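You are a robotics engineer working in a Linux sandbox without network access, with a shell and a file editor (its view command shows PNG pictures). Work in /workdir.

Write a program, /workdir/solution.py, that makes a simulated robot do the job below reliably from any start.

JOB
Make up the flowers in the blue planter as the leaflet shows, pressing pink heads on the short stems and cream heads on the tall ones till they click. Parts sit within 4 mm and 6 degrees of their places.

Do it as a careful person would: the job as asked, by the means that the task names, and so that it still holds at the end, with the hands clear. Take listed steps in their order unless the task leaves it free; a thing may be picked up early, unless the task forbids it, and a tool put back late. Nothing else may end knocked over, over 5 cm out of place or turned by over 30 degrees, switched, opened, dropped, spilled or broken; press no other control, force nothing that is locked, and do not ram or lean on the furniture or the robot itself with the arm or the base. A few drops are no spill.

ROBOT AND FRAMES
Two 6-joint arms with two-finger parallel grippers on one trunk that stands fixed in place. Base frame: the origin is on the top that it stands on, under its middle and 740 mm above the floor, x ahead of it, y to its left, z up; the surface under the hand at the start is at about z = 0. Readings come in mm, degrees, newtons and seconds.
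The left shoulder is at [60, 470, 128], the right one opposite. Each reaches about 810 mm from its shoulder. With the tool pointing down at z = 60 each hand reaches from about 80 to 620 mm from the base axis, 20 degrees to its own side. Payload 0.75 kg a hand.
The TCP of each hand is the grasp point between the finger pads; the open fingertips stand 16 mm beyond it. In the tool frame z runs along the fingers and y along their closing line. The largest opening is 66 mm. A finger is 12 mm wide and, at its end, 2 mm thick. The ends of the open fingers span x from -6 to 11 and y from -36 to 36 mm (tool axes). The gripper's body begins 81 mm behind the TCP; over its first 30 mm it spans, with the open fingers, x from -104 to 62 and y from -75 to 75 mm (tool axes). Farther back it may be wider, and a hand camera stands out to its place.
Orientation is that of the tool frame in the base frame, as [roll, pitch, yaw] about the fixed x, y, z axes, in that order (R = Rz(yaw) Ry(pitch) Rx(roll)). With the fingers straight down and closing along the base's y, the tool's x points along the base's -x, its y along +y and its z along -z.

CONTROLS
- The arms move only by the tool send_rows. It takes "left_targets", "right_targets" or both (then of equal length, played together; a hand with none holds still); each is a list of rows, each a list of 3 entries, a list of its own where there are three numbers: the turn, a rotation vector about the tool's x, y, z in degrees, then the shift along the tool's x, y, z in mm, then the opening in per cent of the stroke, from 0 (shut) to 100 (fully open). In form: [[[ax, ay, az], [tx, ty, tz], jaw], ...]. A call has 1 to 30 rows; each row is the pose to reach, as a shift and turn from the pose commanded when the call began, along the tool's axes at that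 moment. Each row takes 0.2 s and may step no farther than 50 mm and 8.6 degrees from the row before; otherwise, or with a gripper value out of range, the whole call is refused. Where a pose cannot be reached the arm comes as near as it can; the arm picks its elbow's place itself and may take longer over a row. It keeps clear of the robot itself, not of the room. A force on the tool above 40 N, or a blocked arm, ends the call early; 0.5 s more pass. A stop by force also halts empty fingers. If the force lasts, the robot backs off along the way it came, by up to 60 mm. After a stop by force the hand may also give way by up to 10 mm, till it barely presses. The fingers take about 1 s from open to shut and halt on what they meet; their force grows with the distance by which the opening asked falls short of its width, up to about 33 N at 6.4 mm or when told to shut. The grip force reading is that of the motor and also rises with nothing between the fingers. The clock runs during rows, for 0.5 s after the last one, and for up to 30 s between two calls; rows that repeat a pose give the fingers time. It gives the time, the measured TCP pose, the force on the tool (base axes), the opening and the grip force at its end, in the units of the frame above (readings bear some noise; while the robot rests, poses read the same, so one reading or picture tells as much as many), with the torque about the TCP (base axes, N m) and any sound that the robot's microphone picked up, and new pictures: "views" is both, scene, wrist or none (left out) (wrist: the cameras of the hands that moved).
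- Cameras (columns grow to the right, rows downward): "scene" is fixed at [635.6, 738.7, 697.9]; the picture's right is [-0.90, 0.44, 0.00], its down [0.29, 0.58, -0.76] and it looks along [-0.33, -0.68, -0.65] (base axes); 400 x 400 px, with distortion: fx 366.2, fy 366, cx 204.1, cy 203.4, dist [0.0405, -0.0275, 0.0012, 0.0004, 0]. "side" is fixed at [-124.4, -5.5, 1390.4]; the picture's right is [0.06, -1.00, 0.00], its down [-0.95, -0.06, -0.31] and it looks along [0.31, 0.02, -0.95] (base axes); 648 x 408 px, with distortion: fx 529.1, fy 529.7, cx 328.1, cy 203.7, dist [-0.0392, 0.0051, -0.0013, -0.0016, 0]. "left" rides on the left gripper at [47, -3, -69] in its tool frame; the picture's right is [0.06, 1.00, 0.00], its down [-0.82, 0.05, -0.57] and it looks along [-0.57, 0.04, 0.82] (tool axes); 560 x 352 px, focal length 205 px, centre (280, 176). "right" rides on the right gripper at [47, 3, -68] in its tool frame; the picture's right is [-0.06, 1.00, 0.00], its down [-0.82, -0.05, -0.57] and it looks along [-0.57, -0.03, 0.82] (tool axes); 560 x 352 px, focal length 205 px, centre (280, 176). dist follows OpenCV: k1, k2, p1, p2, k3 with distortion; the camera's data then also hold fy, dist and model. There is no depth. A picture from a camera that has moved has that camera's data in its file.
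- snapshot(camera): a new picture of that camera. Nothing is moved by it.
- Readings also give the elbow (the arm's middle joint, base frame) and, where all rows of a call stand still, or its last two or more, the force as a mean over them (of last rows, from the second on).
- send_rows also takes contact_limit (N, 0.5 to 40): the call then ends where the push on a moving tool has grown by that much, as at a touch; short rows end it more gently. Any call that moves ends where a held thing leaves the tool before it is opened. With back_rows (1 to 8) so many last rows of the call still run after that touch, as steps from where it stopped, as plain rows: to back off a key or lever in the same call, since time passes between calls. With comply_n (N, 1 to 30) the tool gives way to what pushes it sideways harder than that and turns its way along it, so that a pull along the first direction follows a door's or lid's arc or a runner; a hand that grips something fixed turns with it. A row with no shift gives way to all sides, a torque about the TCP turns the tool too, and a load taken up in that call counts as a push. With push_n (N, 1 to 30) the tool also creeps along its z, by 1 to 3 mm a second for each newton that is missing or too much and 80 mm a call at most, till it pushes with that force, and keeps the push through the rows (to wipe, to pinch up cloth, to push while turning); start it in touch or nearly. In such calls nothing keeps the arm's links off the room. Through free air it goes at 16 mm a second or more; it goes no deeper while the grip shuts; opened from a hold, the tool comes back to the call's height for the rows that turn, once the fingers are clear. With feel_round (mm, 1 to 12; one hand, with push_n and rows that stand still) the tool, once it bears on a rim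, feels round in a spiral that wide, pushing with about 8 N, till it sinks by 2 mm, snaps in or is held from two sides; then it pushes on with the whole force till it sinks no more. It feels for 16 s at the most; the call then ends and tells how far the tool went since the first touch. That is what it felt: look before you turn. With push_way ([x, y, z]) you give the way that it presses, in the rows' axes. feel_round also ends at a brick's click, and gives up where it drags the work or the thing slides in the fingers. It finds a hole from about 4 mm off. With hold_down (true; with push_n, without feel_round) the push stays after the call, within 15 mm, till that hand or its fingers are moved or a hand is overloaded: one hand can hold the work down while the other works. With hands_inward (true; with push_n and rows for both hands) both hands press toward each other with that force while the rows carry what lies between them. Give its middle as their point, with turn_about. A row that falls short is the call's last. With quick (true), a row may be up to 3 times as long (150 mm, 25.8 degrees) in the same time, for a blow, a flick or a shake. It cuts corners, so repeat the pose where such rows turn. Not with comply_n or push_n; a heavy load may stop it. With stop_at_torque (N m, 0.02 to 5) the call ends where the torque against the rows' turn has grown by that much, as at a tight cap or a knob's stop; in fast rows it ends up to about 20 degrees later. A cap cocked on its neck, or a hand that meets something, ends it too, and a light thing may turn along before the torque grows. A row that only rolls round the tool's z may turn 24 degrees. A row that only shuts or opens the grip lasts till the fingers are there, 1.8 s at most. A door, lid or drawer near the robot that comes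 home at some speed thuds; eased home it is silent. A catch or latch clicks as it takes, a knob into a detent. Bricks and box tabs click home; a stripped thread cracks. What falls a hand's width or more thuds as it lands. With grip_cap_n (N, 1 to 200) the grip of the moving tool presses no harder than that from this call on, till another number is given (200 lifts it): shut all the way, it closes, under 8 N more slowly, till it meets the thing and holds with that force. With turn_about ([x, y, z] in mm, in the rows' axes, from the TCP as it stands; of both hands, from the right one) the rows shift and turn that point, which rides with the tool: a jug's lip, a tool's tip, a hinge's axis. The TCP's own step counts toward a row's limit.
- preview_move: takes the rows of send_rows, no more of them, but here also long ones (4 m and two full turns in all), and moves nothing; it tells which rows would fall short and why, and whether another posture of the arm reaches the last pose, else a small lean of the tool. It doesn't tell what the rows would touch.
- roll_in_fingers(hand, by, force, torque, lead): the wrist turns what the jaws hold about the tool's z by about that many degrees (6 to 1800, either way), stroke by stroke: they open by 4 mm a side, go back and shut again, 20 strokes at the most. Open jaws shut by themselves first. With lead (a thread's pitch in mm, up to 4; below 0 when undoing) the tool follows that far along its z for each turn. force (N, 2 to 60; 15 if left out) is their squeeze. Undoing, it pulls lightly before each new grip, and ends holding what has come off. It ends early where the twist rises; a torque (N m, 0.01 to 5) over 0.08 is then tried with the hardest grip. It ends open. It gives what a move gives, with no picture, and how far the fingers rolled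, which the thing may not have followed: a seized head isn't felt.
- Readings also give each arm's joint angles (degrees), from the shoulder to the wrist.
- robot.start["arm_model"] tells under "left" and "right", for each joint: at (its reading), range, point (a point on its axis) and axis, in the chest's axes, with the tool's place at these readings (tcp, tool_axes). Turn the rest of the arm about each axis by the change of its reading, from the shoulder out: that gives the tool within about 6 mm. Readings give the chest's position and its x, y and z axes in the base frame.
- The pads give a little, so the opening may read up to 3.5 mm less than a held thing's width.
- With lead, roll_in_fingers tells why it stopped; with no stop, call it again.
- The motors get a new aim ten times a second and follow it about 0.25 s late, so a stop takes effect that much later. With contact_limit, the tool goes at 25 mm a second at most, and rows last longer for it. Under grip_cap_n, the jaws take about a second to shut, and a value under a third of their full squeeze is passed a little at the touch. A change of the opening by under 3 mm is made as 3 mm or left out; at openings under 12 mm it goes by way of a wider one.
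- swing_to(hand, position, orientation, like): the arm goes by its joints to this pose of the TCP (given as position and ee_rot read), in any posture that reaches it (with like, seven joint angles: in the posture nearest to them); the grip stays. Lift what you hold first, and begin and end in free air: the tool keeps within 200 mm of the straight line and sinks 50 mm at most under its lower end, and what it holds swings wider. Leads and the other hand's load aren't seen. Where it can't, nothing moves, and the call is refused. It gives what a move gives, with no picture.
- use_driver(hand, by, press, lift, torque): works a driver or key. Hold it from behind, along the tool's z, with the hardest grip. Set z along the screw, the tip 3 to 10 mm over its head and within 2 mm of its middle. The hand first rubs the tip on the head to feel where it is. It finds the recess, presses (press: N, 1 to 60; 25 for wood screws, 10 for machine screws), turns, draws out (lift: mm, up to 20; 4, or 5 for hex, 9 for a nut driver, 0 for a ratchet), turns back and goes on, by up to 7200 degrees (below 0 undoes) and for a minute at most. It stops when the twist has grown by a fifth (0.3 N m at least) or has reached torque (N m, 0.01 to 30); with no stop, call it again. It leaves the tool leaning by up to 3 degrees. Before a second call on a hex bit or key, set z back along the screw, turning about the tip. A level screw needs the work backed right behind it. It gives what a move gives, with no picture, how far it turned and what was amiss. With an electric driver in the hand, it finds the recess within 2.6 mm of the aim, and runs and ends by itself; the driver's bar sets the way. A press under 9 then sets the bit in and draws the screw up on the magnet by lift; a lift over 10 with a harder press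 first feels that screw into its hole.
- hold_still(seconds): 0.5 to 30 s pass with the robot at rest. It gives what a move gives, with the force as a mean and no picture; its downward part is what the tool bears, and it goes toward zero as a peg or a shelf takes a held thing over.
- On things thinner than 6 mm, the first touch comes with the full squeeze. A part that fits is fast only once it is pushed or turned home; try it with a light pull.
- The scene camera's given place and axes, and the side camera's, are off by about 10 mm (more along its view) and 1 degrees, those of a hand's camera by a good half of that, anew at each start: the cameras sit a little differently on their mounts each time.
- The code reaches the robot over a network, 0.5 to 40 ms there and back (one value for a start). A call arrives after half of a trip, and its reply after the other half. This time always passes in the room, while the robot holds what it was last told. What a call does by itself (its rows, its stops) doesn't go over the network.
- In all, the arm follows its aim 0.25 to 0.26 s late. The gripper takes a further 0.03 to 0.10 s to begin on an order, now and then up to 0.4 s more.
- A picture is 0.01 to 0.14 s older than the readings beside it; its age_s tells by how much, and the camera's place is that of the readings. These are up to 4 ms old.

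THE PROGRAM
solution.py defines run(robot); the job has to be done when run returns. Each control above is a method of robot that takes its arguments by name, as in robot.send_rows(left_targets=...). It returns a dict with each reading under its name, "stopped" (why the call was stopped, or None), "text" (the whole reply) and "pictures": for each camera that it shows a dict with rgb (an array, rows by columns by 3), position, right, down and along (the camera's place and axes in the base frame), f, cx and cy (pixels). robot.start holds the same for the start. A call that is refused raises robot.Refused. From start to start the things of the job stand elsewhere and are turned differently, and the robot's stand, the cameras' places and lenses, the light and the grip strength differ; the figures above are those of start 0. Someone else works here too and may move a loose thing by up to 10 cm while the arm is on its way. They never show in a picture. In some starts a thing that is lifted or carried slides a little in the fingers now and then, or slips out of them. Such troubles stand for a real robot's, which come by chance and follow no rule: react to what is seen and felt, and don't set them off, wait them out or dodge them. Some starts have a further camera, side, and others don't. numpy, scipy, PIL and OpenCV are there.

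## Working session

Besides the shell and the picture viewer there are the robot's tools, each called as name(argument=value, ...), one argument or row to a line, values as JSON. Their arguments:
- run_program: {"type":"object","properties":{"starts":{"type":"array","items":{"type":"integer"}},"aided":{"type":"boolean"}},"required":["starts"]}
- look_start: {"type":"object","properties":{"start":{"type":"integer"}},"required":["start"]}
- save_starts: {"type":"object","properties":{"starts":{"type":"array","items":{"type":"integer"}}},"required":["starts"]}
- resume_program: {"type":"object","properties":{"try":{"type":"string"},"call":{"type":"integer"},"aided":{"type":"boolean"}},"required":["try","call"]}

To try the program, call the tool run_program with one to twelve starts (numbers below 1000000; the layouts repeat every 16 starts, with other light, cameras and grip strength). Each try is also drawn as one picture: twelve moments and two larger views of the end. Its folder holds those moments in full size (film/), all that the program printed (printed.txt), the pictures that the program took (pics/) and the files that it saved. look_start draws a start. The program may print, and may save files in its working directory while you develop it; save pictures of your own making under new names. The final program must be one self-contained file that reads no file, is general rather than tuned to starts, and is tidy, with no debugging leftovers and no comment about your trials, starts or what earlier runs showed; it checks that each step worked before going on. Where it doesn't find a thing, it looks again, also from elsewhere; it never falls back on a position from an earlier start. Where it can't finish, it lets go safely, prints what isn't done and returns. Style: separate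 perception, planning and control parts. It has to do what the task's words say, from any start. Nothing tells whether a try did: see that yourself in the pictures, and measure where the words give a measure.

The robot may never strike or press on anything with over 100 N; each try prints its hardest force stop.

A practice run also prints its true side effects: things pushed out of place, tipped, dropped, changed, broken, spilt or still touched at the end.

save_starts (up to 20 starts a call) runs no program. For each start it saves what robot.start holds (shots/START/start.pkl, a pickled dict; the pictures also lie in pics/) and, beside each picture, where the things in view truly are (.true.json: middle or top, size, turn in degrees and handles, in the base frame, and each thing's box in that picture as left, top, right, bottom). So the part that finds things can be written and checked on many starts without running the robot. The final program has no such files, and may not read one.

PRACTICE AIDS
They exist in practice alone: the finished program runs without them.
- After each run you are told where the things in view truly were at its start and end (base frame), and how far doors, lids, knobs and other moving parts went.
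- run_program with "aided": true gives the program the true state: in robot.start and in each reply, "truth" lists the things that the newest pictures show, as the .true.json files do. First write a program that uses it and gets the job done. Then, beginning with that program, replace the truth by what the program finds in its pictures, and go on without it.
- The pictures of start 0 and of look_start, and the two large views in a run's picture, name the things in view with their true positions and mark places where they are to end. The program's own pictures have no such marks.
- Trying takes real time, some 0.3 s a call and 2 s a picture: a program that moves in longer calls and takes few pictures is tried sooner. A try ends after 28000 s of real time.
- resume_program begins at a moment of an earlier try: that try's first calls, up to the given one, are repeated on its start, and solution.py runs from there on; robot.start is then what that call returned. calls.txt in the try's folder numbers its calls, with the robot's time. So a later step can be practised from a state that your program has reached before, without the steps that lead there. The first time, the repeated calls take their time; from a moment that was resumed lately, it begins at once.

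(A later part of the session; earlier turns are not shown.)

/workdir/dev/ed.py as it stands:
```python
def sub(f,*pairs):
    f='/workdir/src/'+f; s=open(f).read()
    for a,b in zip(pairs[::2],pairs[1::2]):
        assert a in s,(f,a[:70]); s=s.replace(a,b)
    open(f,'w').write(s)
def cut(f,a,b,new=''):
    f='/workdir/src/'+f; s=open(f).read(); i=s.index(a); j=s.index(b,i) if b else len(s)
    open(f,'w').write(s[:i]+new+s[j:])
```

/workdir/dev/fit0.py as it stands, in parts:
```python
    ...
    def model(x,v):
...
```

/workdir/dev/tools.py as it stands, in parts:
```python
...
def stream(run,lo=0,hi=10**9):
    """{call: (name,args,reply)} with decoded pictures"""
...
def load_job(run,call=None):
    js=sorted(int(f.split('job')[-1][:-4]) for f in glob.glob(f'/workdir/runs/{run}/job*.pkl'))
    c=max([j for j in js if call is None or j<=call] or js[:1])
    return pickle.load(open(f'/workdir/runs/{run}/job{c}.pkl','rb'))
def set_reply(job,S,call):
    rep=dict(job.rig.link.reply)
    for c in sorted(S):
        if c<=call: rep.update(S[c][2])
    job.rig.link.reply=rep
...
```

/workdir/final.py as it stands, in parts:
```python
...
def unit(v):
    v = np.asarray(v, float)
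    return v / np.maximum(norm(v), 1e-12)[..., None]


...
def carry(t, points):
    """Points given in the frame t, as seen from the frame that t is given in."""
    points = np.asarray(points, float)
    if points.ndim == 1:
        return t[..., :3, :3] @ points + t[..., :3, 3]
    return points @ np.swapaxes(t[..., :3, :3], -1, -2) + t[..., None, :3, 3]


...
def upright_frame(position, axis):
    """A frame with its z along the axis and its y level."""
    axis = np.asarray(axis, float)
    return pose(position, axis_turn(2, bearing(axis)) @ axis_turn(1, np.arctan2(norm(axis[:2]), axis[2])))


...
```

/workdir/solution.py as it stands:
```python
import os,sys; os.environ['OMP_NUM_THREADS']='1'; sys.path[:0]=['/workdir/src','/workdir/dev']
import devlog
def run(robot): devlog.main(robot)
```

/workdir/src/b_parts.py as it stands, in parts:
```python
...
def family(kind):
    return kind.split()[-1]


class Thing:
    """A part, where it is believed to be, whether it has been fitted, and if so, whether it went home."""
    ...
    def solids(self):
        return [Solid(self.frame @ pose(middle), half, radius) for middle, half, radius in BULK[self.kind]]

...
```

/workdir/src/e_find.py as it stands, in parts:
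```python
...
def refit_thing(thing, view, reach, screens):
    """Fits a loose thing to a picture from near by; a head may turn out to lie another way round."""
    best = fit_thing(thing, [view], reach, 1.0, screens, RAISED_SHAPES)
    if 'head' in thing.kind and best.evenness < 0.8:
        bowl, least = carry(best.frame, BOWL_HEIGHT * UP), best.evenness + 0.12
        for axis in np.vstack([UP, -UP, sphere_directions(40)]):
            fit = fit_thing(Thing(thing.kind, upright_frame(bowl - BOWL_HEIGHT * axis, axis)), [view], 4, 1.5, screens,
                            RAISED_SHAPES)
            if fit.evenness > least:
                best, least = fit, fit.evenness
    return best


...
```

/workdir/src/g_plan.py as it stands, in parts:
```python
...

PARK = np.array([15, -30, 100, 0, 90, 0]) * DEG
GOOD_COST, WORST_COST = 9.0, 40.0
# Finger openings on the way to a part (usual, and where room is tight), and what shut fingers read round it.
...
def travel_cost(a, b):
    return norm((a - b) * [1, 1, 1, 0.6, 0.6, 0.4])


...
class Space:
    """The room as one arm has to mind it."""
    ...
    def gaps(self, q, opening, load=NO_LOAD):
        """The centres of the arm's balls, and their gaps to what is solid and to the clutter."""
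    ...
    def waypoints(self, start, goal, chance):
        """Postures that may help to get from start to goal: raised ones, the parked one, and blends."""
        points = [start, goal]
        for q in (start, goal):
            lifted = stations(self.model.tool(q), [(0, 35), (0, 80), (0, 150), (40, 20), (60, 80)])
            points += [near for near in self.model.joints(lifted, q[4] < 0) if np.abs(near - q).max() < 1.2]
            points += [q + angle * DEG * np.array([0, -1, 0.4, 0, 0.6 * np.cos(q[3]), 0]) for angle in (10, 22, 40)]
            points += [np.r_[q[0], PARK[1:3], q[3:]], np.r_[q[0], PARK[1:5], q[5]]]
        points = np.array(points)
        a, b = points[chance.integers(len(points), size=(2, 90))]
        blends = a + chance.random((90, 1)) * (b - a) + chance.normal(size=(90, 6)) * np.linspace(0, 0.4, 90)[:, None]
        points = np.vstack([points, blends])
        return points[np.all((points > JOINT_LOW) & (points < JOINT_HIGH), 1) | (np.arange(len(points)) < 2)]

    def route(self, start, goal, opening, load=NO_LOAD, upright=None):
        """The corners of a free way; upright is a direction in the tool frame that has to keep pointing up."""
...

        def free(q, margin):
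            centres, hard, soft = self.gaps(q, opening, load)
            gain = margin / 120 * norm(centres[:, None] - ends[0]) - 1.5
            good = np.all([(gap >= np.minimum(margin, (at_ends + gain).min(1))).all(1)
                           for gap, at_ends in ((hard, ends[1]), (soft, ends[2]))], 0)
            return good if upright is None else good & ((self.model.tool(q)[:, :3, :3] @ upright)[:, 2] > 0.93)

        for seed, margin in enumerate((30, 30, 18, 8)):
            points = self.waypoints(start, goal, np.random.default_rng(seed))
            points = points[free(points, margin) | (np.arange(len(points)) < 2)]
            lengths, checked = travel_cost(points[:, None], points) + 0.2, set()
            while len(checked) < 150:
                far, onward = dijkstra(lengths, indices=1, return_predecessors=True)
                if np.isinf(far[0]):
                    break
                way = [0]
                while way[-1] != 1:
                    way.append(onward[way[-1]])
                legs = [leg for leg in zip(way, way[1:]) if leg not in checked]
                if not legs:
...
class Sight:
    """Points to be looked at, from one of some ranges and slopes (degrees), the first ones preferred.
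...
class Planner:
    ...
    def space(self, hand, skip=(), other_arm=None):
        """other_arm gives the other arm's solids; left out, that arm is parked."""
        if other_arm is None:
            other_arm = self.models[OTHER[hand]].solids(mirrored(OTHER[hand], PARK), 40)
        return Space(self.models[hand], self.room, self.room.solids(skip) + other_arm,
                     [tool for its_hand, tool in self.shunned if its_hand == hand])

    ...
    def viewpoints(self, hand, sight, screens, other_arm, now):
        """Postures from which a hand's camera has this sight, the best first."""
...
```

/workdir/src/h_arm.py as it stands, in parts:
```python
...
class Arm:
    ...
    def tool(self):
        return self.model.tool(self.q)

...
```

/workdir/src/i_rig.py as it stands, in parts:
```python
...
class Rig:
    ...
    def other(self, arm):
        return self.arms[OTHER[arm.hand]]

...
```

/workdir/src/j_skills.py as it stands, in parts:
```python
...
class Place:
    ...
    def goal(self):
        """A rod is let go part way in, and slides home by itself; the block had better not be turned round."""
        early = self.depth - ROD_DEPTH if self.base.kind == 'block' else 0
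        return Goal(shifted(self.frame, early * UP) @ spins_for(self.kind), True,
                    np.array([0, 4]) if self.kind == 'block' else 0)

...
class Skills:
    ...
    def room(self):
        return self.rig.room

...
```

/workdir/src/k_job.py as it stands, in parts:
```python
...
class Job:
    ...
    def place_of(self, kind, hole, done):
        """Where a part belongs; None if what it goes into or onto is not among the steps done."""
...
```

View /workdir/v/b.png

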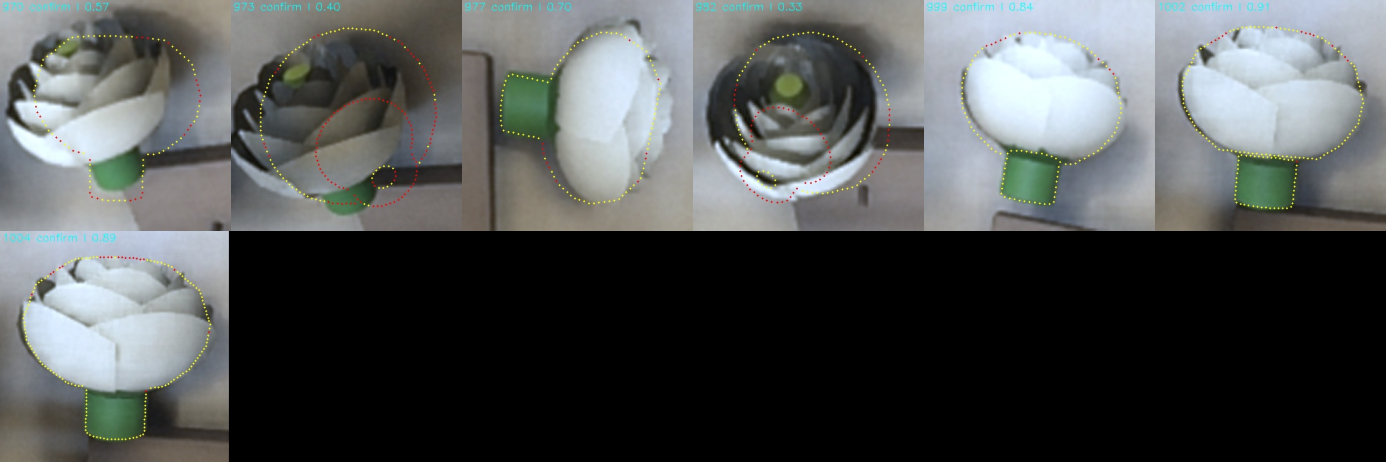

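View /workdir/v/a.png

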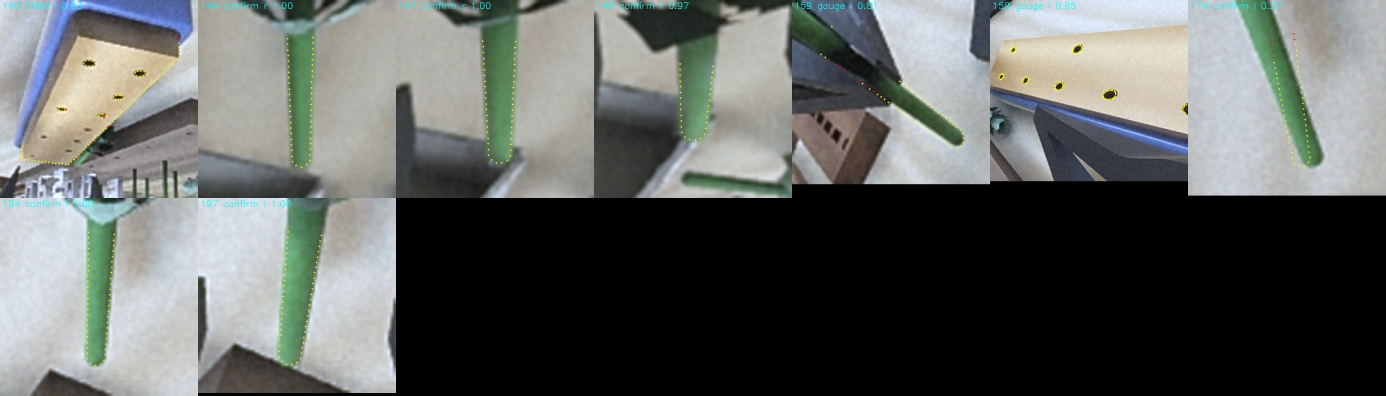

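```bash
cd /workdir/dev && cat > t49.py <<'E'
"""why no viewpoint: t49 RUN CALL"""
from tools import *
import g_plan
run,call=sys.argv[1],int(sys.argv[2])
job=load_job(run,call); js=max(int(f.split('job')[-1][:-4]) for f in glob.glob(f'/workdir/runs/{run}/job*.pkl') if int(f.split('job')[-1][:-4])<=call)
S=stream(run,js,call); set_reply(job,S,call); rig=job.rig
step=next(s for s in STEPS if not job.done.get(s)); place=job.place_of(*step,job.done); print(step)
arm=rig.arms[sys.argv[3]]; watcher=rig.other(arm)
foot=np.array(eval(sys.argv[4])); ax=unit(np.array(eval(sys.argv[5]))); arm.held=Thing(step[0],upright_frame(foot,ax))
ranges,slopes,spots=WATCH[family(place.kind)]
spots=carry(place.base.frame,place.seat+spots)
sight=Sight(np.vstack([spots,carry(arm.tool,arm.held.at(5))]),ranges,slopes,[place.base])
print(sight.points,arm.q/DEG,watcher.q/DEG)
screens=rig.screens(sight.skip,[arm])+rig.room.sheets
oc=Space.costs
def spy(self,tools,*a,**k):
    q,c=oc(self,tools,*a,**k); print('costs',len(c),np.sort(c)[:10]); return q,c
Space.costs=spy
P=rig.planner.viewpoints(watcher.hand,sight,screens,arm.solids(),watcher.q)
for p in P: print((p/DEG).round(),rig.route(watcher,p) is not None)
E
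python t49.py 031_start21 797 right "[-140.9,0,71.8]" "[0.91,0,-0.43]";  python t49.py 031_start21 799 right "[-140.9,0,71.8]" "[0.91,0,-0.43]"
```

```text
('tall stem', 10)
[[ 82.62 225.16  59.44]
 [ 82.62 225.16  70.44]
 [ 82.62 225.16  88.44]
 [ 82.62 225.16 113.44]
 [ 85.14 223.5  110.65]] [ 80.71  35.91  51.32  43.55  37.48 129.16] [ 14.45 -30.42 100.27   0.52  90.05  -0.61]
costs 4320 [1.15 1.16 1.18 1.18 1.18 1.19 1.19 1.2  1.2  1.2 ]
[-131.   -7.  131.   43.   84.  150.] False
[-131.   -1.  123.   36.   98.  151.] False
[-124.    6.  114.   31.  103.  147.] False
[-125.   19.  109.   39.  107.  -20.] False
('tall stem', 10)
[[ 82.62 225.16  59.44]
 [ 82.62 225.16  70.44]
 [ 82.62 225.16  88.44]
 [ 82.62 225.16 113.44]
 [ 82.37 223.62 109.23]] [ 91.38  32.47  57.55 156.53 -29.6   25.01] [ 14.48 -30.76 100.32   0.52  90.04  -0.58]
costs 4320 [1.16 1.16 1.18 1.18 1.19 1.19 1.19 1.2  1.2  1.2 ]
[-132.   -7.  131.   43.   84.  150.] False
[-133.   12.  120.   44.  101.  -19.] False
[-125.   19.  109.   39.  107.  -20.] False
[-126.    1.  122.   39.   90.  145.] True
```

```bash
cd /workdir/dev && python - <<'E'
from ed import *
sub('g_plan.py','''            points += [np.r_[q[0], PARK[1:3], q[3:]], np.r_[q[0], PARK[1:5], q[5]]]
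''','''            points += [np.r_[q[0], high[1:kept], q[kept:]] for high in (PARK, ALOFT) for kept in (3, 5)]
''','''PARK = np.array([15, -30, 100, 0, 90, 0]) * DEG
''','''PARK, ALOFT = np.array([[15, -30, 100, 0, 90, 0], [15, -30, 65, 0, 80, 0]]) * DEG
''')
sub('e_find.py','''        bowl, least = carry(best.frame, BOWL_HEIGHT * UP), best.evenness + 0.12
''','''        bowl, least = carry(best.frame, BOWL_HEIGHT * UP), max(best.evenness + 0.12, 0.68)
''')
E
python t49.py 031_start21 797 right "[-140.9,0,71.8]" "[0.91,0,-0.43]" | tail -4;  python t49.py 031_start21 799 right "[-140.9,0,71.8]" "[0.91,0,-0.43]" | tail -4; cat t44.py
```

```text
[-131.   -7.  131.   43.   84.  150.] False
[-131.   -1.  123.   36.   98.  151.] False
[-124.    6.  114.   31.  103.  147.] False
[-125.   19.  109.   39.  107.  -20.] False
[-132.   -7.  131.   43.   84.  150.] False
[-133.   12.  120.   44.  101.  -19.] False
[-125.   19.  109.   39.  107.  -20.] False
[-126.    1.  122.   39.   90.  145.] False
"""confirm on the collected head cases, with rival orientations"""
from tools import *
import e_find
C=pickle.load(open('/tmp/confirm_cases.pkl','rb')); ims=[]; A={}
for k,e in enumerate(C):
    th=Thing(e['kind'],e['frame']); scr=Room.TRUNK+[s for kk,f in e['others'] for s in Thing(kk,f).solids()]; out=[]; flag=False
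    for j,rep in enumerate(e['reps']):
        v=View(e['models'],e['hand'],rep); t=time.process_time()
        fit=refit_thing(th,v,7 if j==0 else 4,scr); t=time.process_time()-t
        ang=np.arccos(np.clip(fit.frame[:3,2]@th.axis,-1,1))/DEG
        out.append(f'{fit.agreement:.2f}/{fit.evenness:.2f} a{ang:.0f} d{norm(Thing(th.kind,fit.frame).at(26)-th.at(26)):.0f}'); A.setdefault(e['kind'],[]).append(fit.agreement)
        if ang>15 or fit.evenness<float(sys.argv[1]):
            flag=True; im=overlay(v,fit.frame,fit.shape,size=200); cv2.putText(im,f'{k}.{j} {fit.agreement:.2f} a{ang:.0f}',(2,12),0,.45,(0,255,255)); ims.append(im)
        th.frame=fit.frame; th.settled()
    if flag: print(k,e['run'],e['pick'],e['kind'],e['frame'][:3,2],' | '.join(out),th.axis,round(t,2))
for k,a in A.items(): print(k,np.percentile(a,[0,5,25,50,75]))
mont(ims,'/workdir/v/a.png',7,1)
```

```bash
cd /workdir/dev && cat >> t49.py <<'E'
if '-v' in sys.argv:
    sp=rig.planner.space(watcher.hand,(),arm.solids()); goal=P[0]
    c,hard,soft=sp.gaps(np.array([watcher.q,goal]),66.0); print('ends',hard.min(1),soft.min(1),hard.argmin(1))
    pts=sp.waypoints(watcher.q,goal,np.random.default_rng(0))[:-60]
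    c,hard,soft=sp.gaps(pts,66.0)
    for p,h,cc in zip(pts[:34],hard,c): print((p/DEG).round(),h.min().round(),h.argmin(),cc[h.argmin()].round())
    line=np.linspace(np.r_[watcher.q[0],ALOFT[1:5],0],np.r_[goal[0],ALOFT[1:5],0],10); print(sp.gaps(line,66.0)[1].min(1))
    line=np.linspace(goal,np.r_[goal[0],PARK[1:3],goal[3:]],14); h=sp.gaps(line,66.0)[1]; print(h.min(1),h.argmin(1),FINGER_BALLS,HAND_BALLS)
E
python t49.py 031_start21 797 right "[-140.9,0,71.8]" "[0.91,0,-0.43]" -v | tail -38
```

```text
[-125.   19.  109.   39.  107.  -20.] False
ends [33.76 33.76] [42. 42.] [50 50]
[ 14. -30. 100.   1.  90.  -1.] 34.0 50 [304. 480. 399.]
[-131.   -7.  131.   43.   84.  150.] 34.0 50 [  5. 227. 214.]
[ 14. -28.  91.   1.  96.  -1.] 34.0 50 [304. 480. 434.]
[ 14. -23.  78.   1. 105.  -1.] 34.0 50 [304. 480. 479.]
[ 14. -12.  50.   1. 122.  -1.] 34.0 50 [304. 480. 549.]
[ 14. -28.  87.   1. 101.  -1.] 34.0 50 [290. 476. 457.]
[ 14. -19.  60.   1. 118.  -1.] 34.0 50 [283. 474. 535.]
[ 14. -40. 104.   1.  96.  -1.] 34.0 50 [245. 465. 406.]
[ 14. -52. 109.   1. 103.  -1.] 34.0 50 [176. 448. 402.]
[ 14. -70. 116.   1. 114.  -1.] 34.0 50 [ 82. 424. 373.]
[ 14. -30. 100.   1.  90.  -1.] 34.0 50 [306. 480. 399.]
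[ 14. -30. 100.   0.  90.  -1.] 34.0 50 [307. 479. 400.]
[ 14. -30.  65.   1.  90.  -1.] 34.0 50 [256. 468. 597.]
[ 14. -30.  65.   0.  80.  -1.] 34.0 50 [265. 469. 619.]
[-131.  -11.  127.   43.   89.  155.] 34.0 50 [  5. 227. 249.]
[-131.  -14.  121.   43.   96.  161.] 34.0 50 [  5. 227. 294.]
[-137.   -9.  123.   41.   95.  153.] 34.0 50 [-23. 236. 261.]
[-139.  -12.  111.   41.  107.  161.] 34.0 50 [-37. 241. 335.]
[-131.  -17.  135.   43.   88.  150.] 10.0 4 [ 71. 227. 174.]
[-131.  -29.  140.   43.   93.  150.] 20.0 4 [104. 265. 196.]
[-131.  -47.  147.   43.  101.  150.] -27.0 73 [ 57. 454. 260.]
[-131.  -30.  100.   43.   84.  150.] 34.0 50 [ 22. 246. 446.]
[-131.  -30.  100.    0.   90.  150.] 34.0 50 [-45. 296. 384.]
[-131.  -30.   65.   43.   84.  150.] 34.0 50 [ 68. 298. 608.]
[-131.  -30.   65.    0.   80.  150.] 34.0 50 [-32. 311. 579.]
[  4. -51. 108.   4. 102.  10.] 34.0 50 [172. 433. 398.]
[-132.  -30.  101.    1.   91.  150.] 34.0 50 [-43. 294. 379.]
[ 14. -31.  64.   1.  90.  -1.] 34.0 50 [247. 466. 603.]
[ 16. -28.  83.   0. 104.  -1.] 34.0 50 [283. 479. 475.]
[-137.  -14.  111.   41.  107.  158.] 34.0 50 [-21. 244. 340.]
[-133.  -14.  123.   43.   99.  160.] 29.0 0 [ 52. 220. 224.]
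[-131.   -7.  132.   43.   83.  149.] 30.0 0 [ 54. 208. 144.]
[ 20. -28.  88.  -1.  97.  -2.] 34.0 50 [299. 499. 455.]
[ 17. -62. 109.  -0. 113.  -2.] 34.0 50 [114. 432. 408.]
[33.76 33.76 33.76 33.76 33.76 33.76 33.76 33.76 33.76 33.76]
[33.76 33.76 33.76 33.76 33.76 33.76 33.76 33.76 33.76 33.76 33.76 33.76 33.76 33.76] [50 50 50 50 50 50 50 50 50 50 50 50 50 50] 56 79
```

```bash
cd /workdir/dev && python - <<'E'
from ed import *
sub('g_plan.py','''        for seed, margin in enumerate((30, 30, 18, 8)):
''','''        for seed, (margin, wish_for_height) in enumerate(((30, 0), (30, 3), (18, 0), (18, 3), (8, 1))):
''','''            lengths, checked = travel_cost(points[:, None], points) + 0.2, set()
''','''            low = wish_for_height * np.maximum(1 - self.model.tool(points)[:, 2, 3] / 600, 0)
            lengths, checked = travel_cost(points[:, None], points) * (1 + low + low[:, None]) + 0.2, set()
''')
s=open('t49.py').read().replace("rig.route(watcher,p) is not None","(np.array(rig.route(watcher,p) or [0])/DEG).round().tolist()"); open('t49.py','w').write(s)
E
time python t49.py 031_start21 797 right "[-140.9,0,71.8]" "[0.91,0,-0.43]" | tail -4;  python t49.py 031_start21 799 right "[-140.9,0,71.8]" "[0.91,0,-0.43]" | tail -4
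cd ..;  f(){ awk -v a=$2 -v b=$3 '$1>=a && $1<=b' runs/031_start$1/out.txt | grep -v "   off\|move " | cut -c1-170; echo; }; f 31 118 140; f 30 108 130; f 20 104 125
```

```text
[-131.   -7.  131.   43.   84.  150.] [[2.0, -29.0, 60.0, -23.0, 68.0, 26.0], [-132.0, -29.0, 65.0, 44.0, 83.0, 151.0], [-131.0, -7.0, 131.0, 43.0, 84.0, 150.0]]
[-131.   -1.  123.   36.   98.  151.] [[5.0, -26.0, 62.0, -5.0, 56.0, 3.0], [-131.0, -30.0, 65.0, 0.0, 80.0, 151.0], [-131.0, -1.0, 123.0, 36.0, 98.0, 151.0]]
[-124.    6.  114.   31.  103.  147.] [[3.0, -29.0, 60.0, -24.0, 71.0, 25.0], [-124.0, -30.0, 65.0, 0.0, 80.0, 147.0], [-124.0, 6.0, 114.0, 31.0, 103.0, 147.0]]
[-125.   19.  109.   39.  107.  -20.] [[3.0, -29.0, 60.0, -23.0, 72.0, -6.0], [-125.0, -30.0, 65.0, 0.0, 80.0, -20.0], [-125.0, 19.0, 109.0, 39.0, 107.0, -20.0]]
[-132.   -7.  131.   43.   84.  150.] [[5.0, -26.0, 62.0, -5.0, 56.0, 3.0], [-140.0, -36.0, 83.0, 10.0, 63.0, 160.0], [-132.0, -7.0, 131.0, 43.0, 84.0, 150.0]]
[-133.   12.  120.   44.  101.  -19.] [[2.0, -29.0, 60.0, -23.0, 71.0, -6.0], [-133.0, -30.0, 65.0, 0.0, 80.0, -19.0], [-133.0, 12.0, 120.0, 44.0, 101.0, -19.0]]
[-125.   19.  109.   39.  107.  -20.] [[3.0, -29.0, 60.0, -23.0, 72.0, -6.0], [-137.0, -30.0, 46.0, 3.0, 88.0, -18.0], [-125.0, 19.0, 109.0, 39.0, 107.0, -20.0]]
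[-126.    1.  122.   39.   90.  145.] [[14.0, -30.0, 65.0, 0.0, 80.0, -1.0], [-138.0, -37.0, 70.0, 9.0, 69.0, 154.0], [-130.0, -0.0, 113.0, 37.0, 100.0, 148.0], [-126.0, 1.0, 122.0, 39.0, 90.0, 145.0]]
118       creep [-0.4 -1.1 -4.7] [ 3.9  3.1 10.5]
119       creep [-0.4 -1.2 -4.6] [5.  5.4 9.2]
120       creep [-0.2 -1.4 -4. ] [4.4 4.3 9.1]
121       creep [ 0.  -1.4 -3.5] [ 4.8  4.1 10.1]
122       creep [ 0.5 -1.1 -3. ] [ 3.7  3.7 10.4]
123       creep [ 0.7 -1.2 -2.9] [ 4.3  5.2 10.3]
124       creep [ 1.3 -0.6 -2.5] [ 3.6  6.8 11.5]
125       creep [ 1.3 -0.7 -2.5] [ 1.4  3.2 13.7]
125 feeling at 5.51 [ 1.3 -0.7  5.5]
128       creep [0.8 1.1 0.1] [-0.4  2.7 -3.2]
129    ! send_rows {'stopped': 'stopped in row 3 (right hand): it sank and bears again, or is held from two sides; the commanded pose is now the measured one', 'the right
131       creep [-0.1 -0.  -2.4] [ 0.4 -0.1  4.7]
132       creep [-0.1 -0.  -2.4] [ 1.8 -2.1  7.4]
133       creep [-0.3 -0.1 -2.2] [ 1.2 -3.4  7.1]
134       creep [-1.1 -0.8 -1.5] [ 1.3 -6.2 11.9]
135       creep [-1.5 -1.  -0.9] [ 2.1 -4.3 14.8]
136       creep [-1.9 -1.3 -0.5] [ 2.7 -1.8 15.3]
137       creep [-2.  -1.5 -0.5] [ 4.4 -0.3 15.3]
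137 depth 36.53
140 shows block 0.93 110 [-0.5  0.1 -1.3]
140 STEP sprig 0 t=232 cpu=29 mb=461
140 PICK sprig [ 606. -304.   28.] right 0.8 1.3  

108       creep [ 0.22 -0.11  0.21] [ 0.2 -0.8 -0.6]
108       creep [  0.2  -0.1 -10.3] [ 0.2 -0.8 -0.6]
109       creep [-0.   0.2 -8.4] [-0.3 -0.3  0.4]
110       creep [ 0.1  0.4 -7.4] [-0.4 -0.2  8.8]
111       creep [ 0.   0.5 -7.5] [-1.4  0.5 13.6]
112       creep [ 0.1  0.7 -7.4] [-2.7  2.  14.3]
113       creep [ 0.1  0.9 -7.3] [-2.7  2.4 15.2]
113 feeling at 0.68 [0.07 0.88 0.68]
116       creep [ 1.  -2.5  0.1] [-0.1 -0.8 -3.1]
117    ! send_rows {'stopped': 'stopped in row 3 (left hand): it sank and bears again, or is held from two sides; the commanded pose is now the measured one', 'the left t
119       creep [ -0.   -0.  -19.4] [ 0.3 -2.2  7.6]
120       creep [  0.    0.3 -19.5] [-1.4 -0.6  9. ]
121       creep [ -0.1   0.3 -19.4] [-2.7  3.8 17.3]
122       creep [  0.2   0.6 -19.5] [-6.4  6.2 23.7]
122 depth 17.55
125       creep [ 1.7 -8.3 -0.5] [-0.1 -0.9 -5.5]
126       creep [ 0.8 -7.5 -2.8] [-1.6  3.5 -3.8]
127       creep [ 0.4 -7.5 -2. ] [-1.   4.3 -4. ]
128       creep [ 0.5 -5.6 -1.4] [-5.2 10.3 -2.6]
129       creep [-0.5 -4.1 -0.3] [-3.6  9.  -3.6]
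130       creep [-0.8 -2.7  0.8] [-2.9 11.4 -1.8]

104       creep [ 0.   0.4 -9.6] [ 0.2 -0.3 -1.2]
105       creep [-0.5  0.8 -7.7] [ 0.2  0.4 -0.8]
106       creep [-0.4  0.6 -6.8] [1.3 0.  1. ]
107       creep [-0.3  0.2 -6.3] [ 0.9 -0.2 10.7]
108       creep [-0.4  0.3 -6.3] [-0.5  0.3 17.1]
108 feeling at 1.73 [-0.4  0.3  1.7]
111       creep [ 1.2 -0.4  0.2] [-1.2 -1.4 -5.8]
112    ! send_rows {'stopped': 'stopped in row 3 (left hand): it sank and bears again, or is held from two sides; the commanded pose is now the measured one', 'the left t
114       creep [-0.1  0.  -8.9] [ 1.4 -1.2  0.5]
115       creep [-0.1 -0.  -7.6] [-0.2 -0.4  5.9]
116       creep [-0.   0.7 -5.5] [-1.7  1.2  7.1]
117       creep [ 0.1  0.8 -4.2] [-5.2  4.  24.7]
117 depth 32.76
120 shows block 0.91 106 [ 0.1 -1.1 -1.9]
120 STEP sprig 0 t=212 cpu=30 mb=439
120 PICK sprig [ 168. -145.   27.] left 0.7 1.3  
123 confirm sprig 1 55 [ 0.9 -1.1  0.4] [ 0.4 -1.5  0. ]

real	0m5.466s
user	0m5.566s
sys	0m0.065s
```

```bash
cd /workdir && ls && cat dev/build.py && wc -l src/*.py
```

```text
bak
dev
final.py
pics
runs
shots
solution.py
src
start0
up.py
v
"""build.py [dev|final]: writes solution.py (dev stub or the self-contained program)"""
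import sys,glob,re
mode=sys.argv[1] if len(sys.argv)>1 else 'final'
if mode=='dev':
    extra=sys.argv[2] if len(sys.argv)>2 else ''
    open('/workdir/solution.py','w').write("import os,sys; os.environ['OMP_NUM_THREADS']='1'; sys.path[:0]=['/workdir/src','/workdir/dev']\nimport devlog\ndef run(robot): devlog.main(robot"+(', '+extra if extra else '')+")\n")
else:
    parts=[]
    for f in sorted(glob.glob('/workdir/src/[a-z]_*.py')):
        L=[l for l in open(f).read().split('\n') if not re.match(r'from [a-z]_\w+ import \*',l) and not l.endswith('# dev')]
        parts.append('\n'.join(L).strip('\n'))
    head=open('/workdir/src/header.txt').read()
    out=head+'\n\n\n'.join(parts)+'\n'
    open('/workdir/final.py','w').write(out)
    if mode=='final': open('/workdir/solution.py','w').write(out)
    print(len(out.split('\n')),'lines; longest',max(map(len,out.split('\n'))))
   297 src/a_geom.py
   130 src/b_parts.py
   176 src/c_calib.py
   196 src/d_fit.py
   337 src/e_find.py
   204 src/f_room.py
   424 src/g_plan.py
   221 src/h_arm.py
   177 src/i_rig.py
   353 src/j_skills.py
   251 src/k_job.py
  2766 total
```

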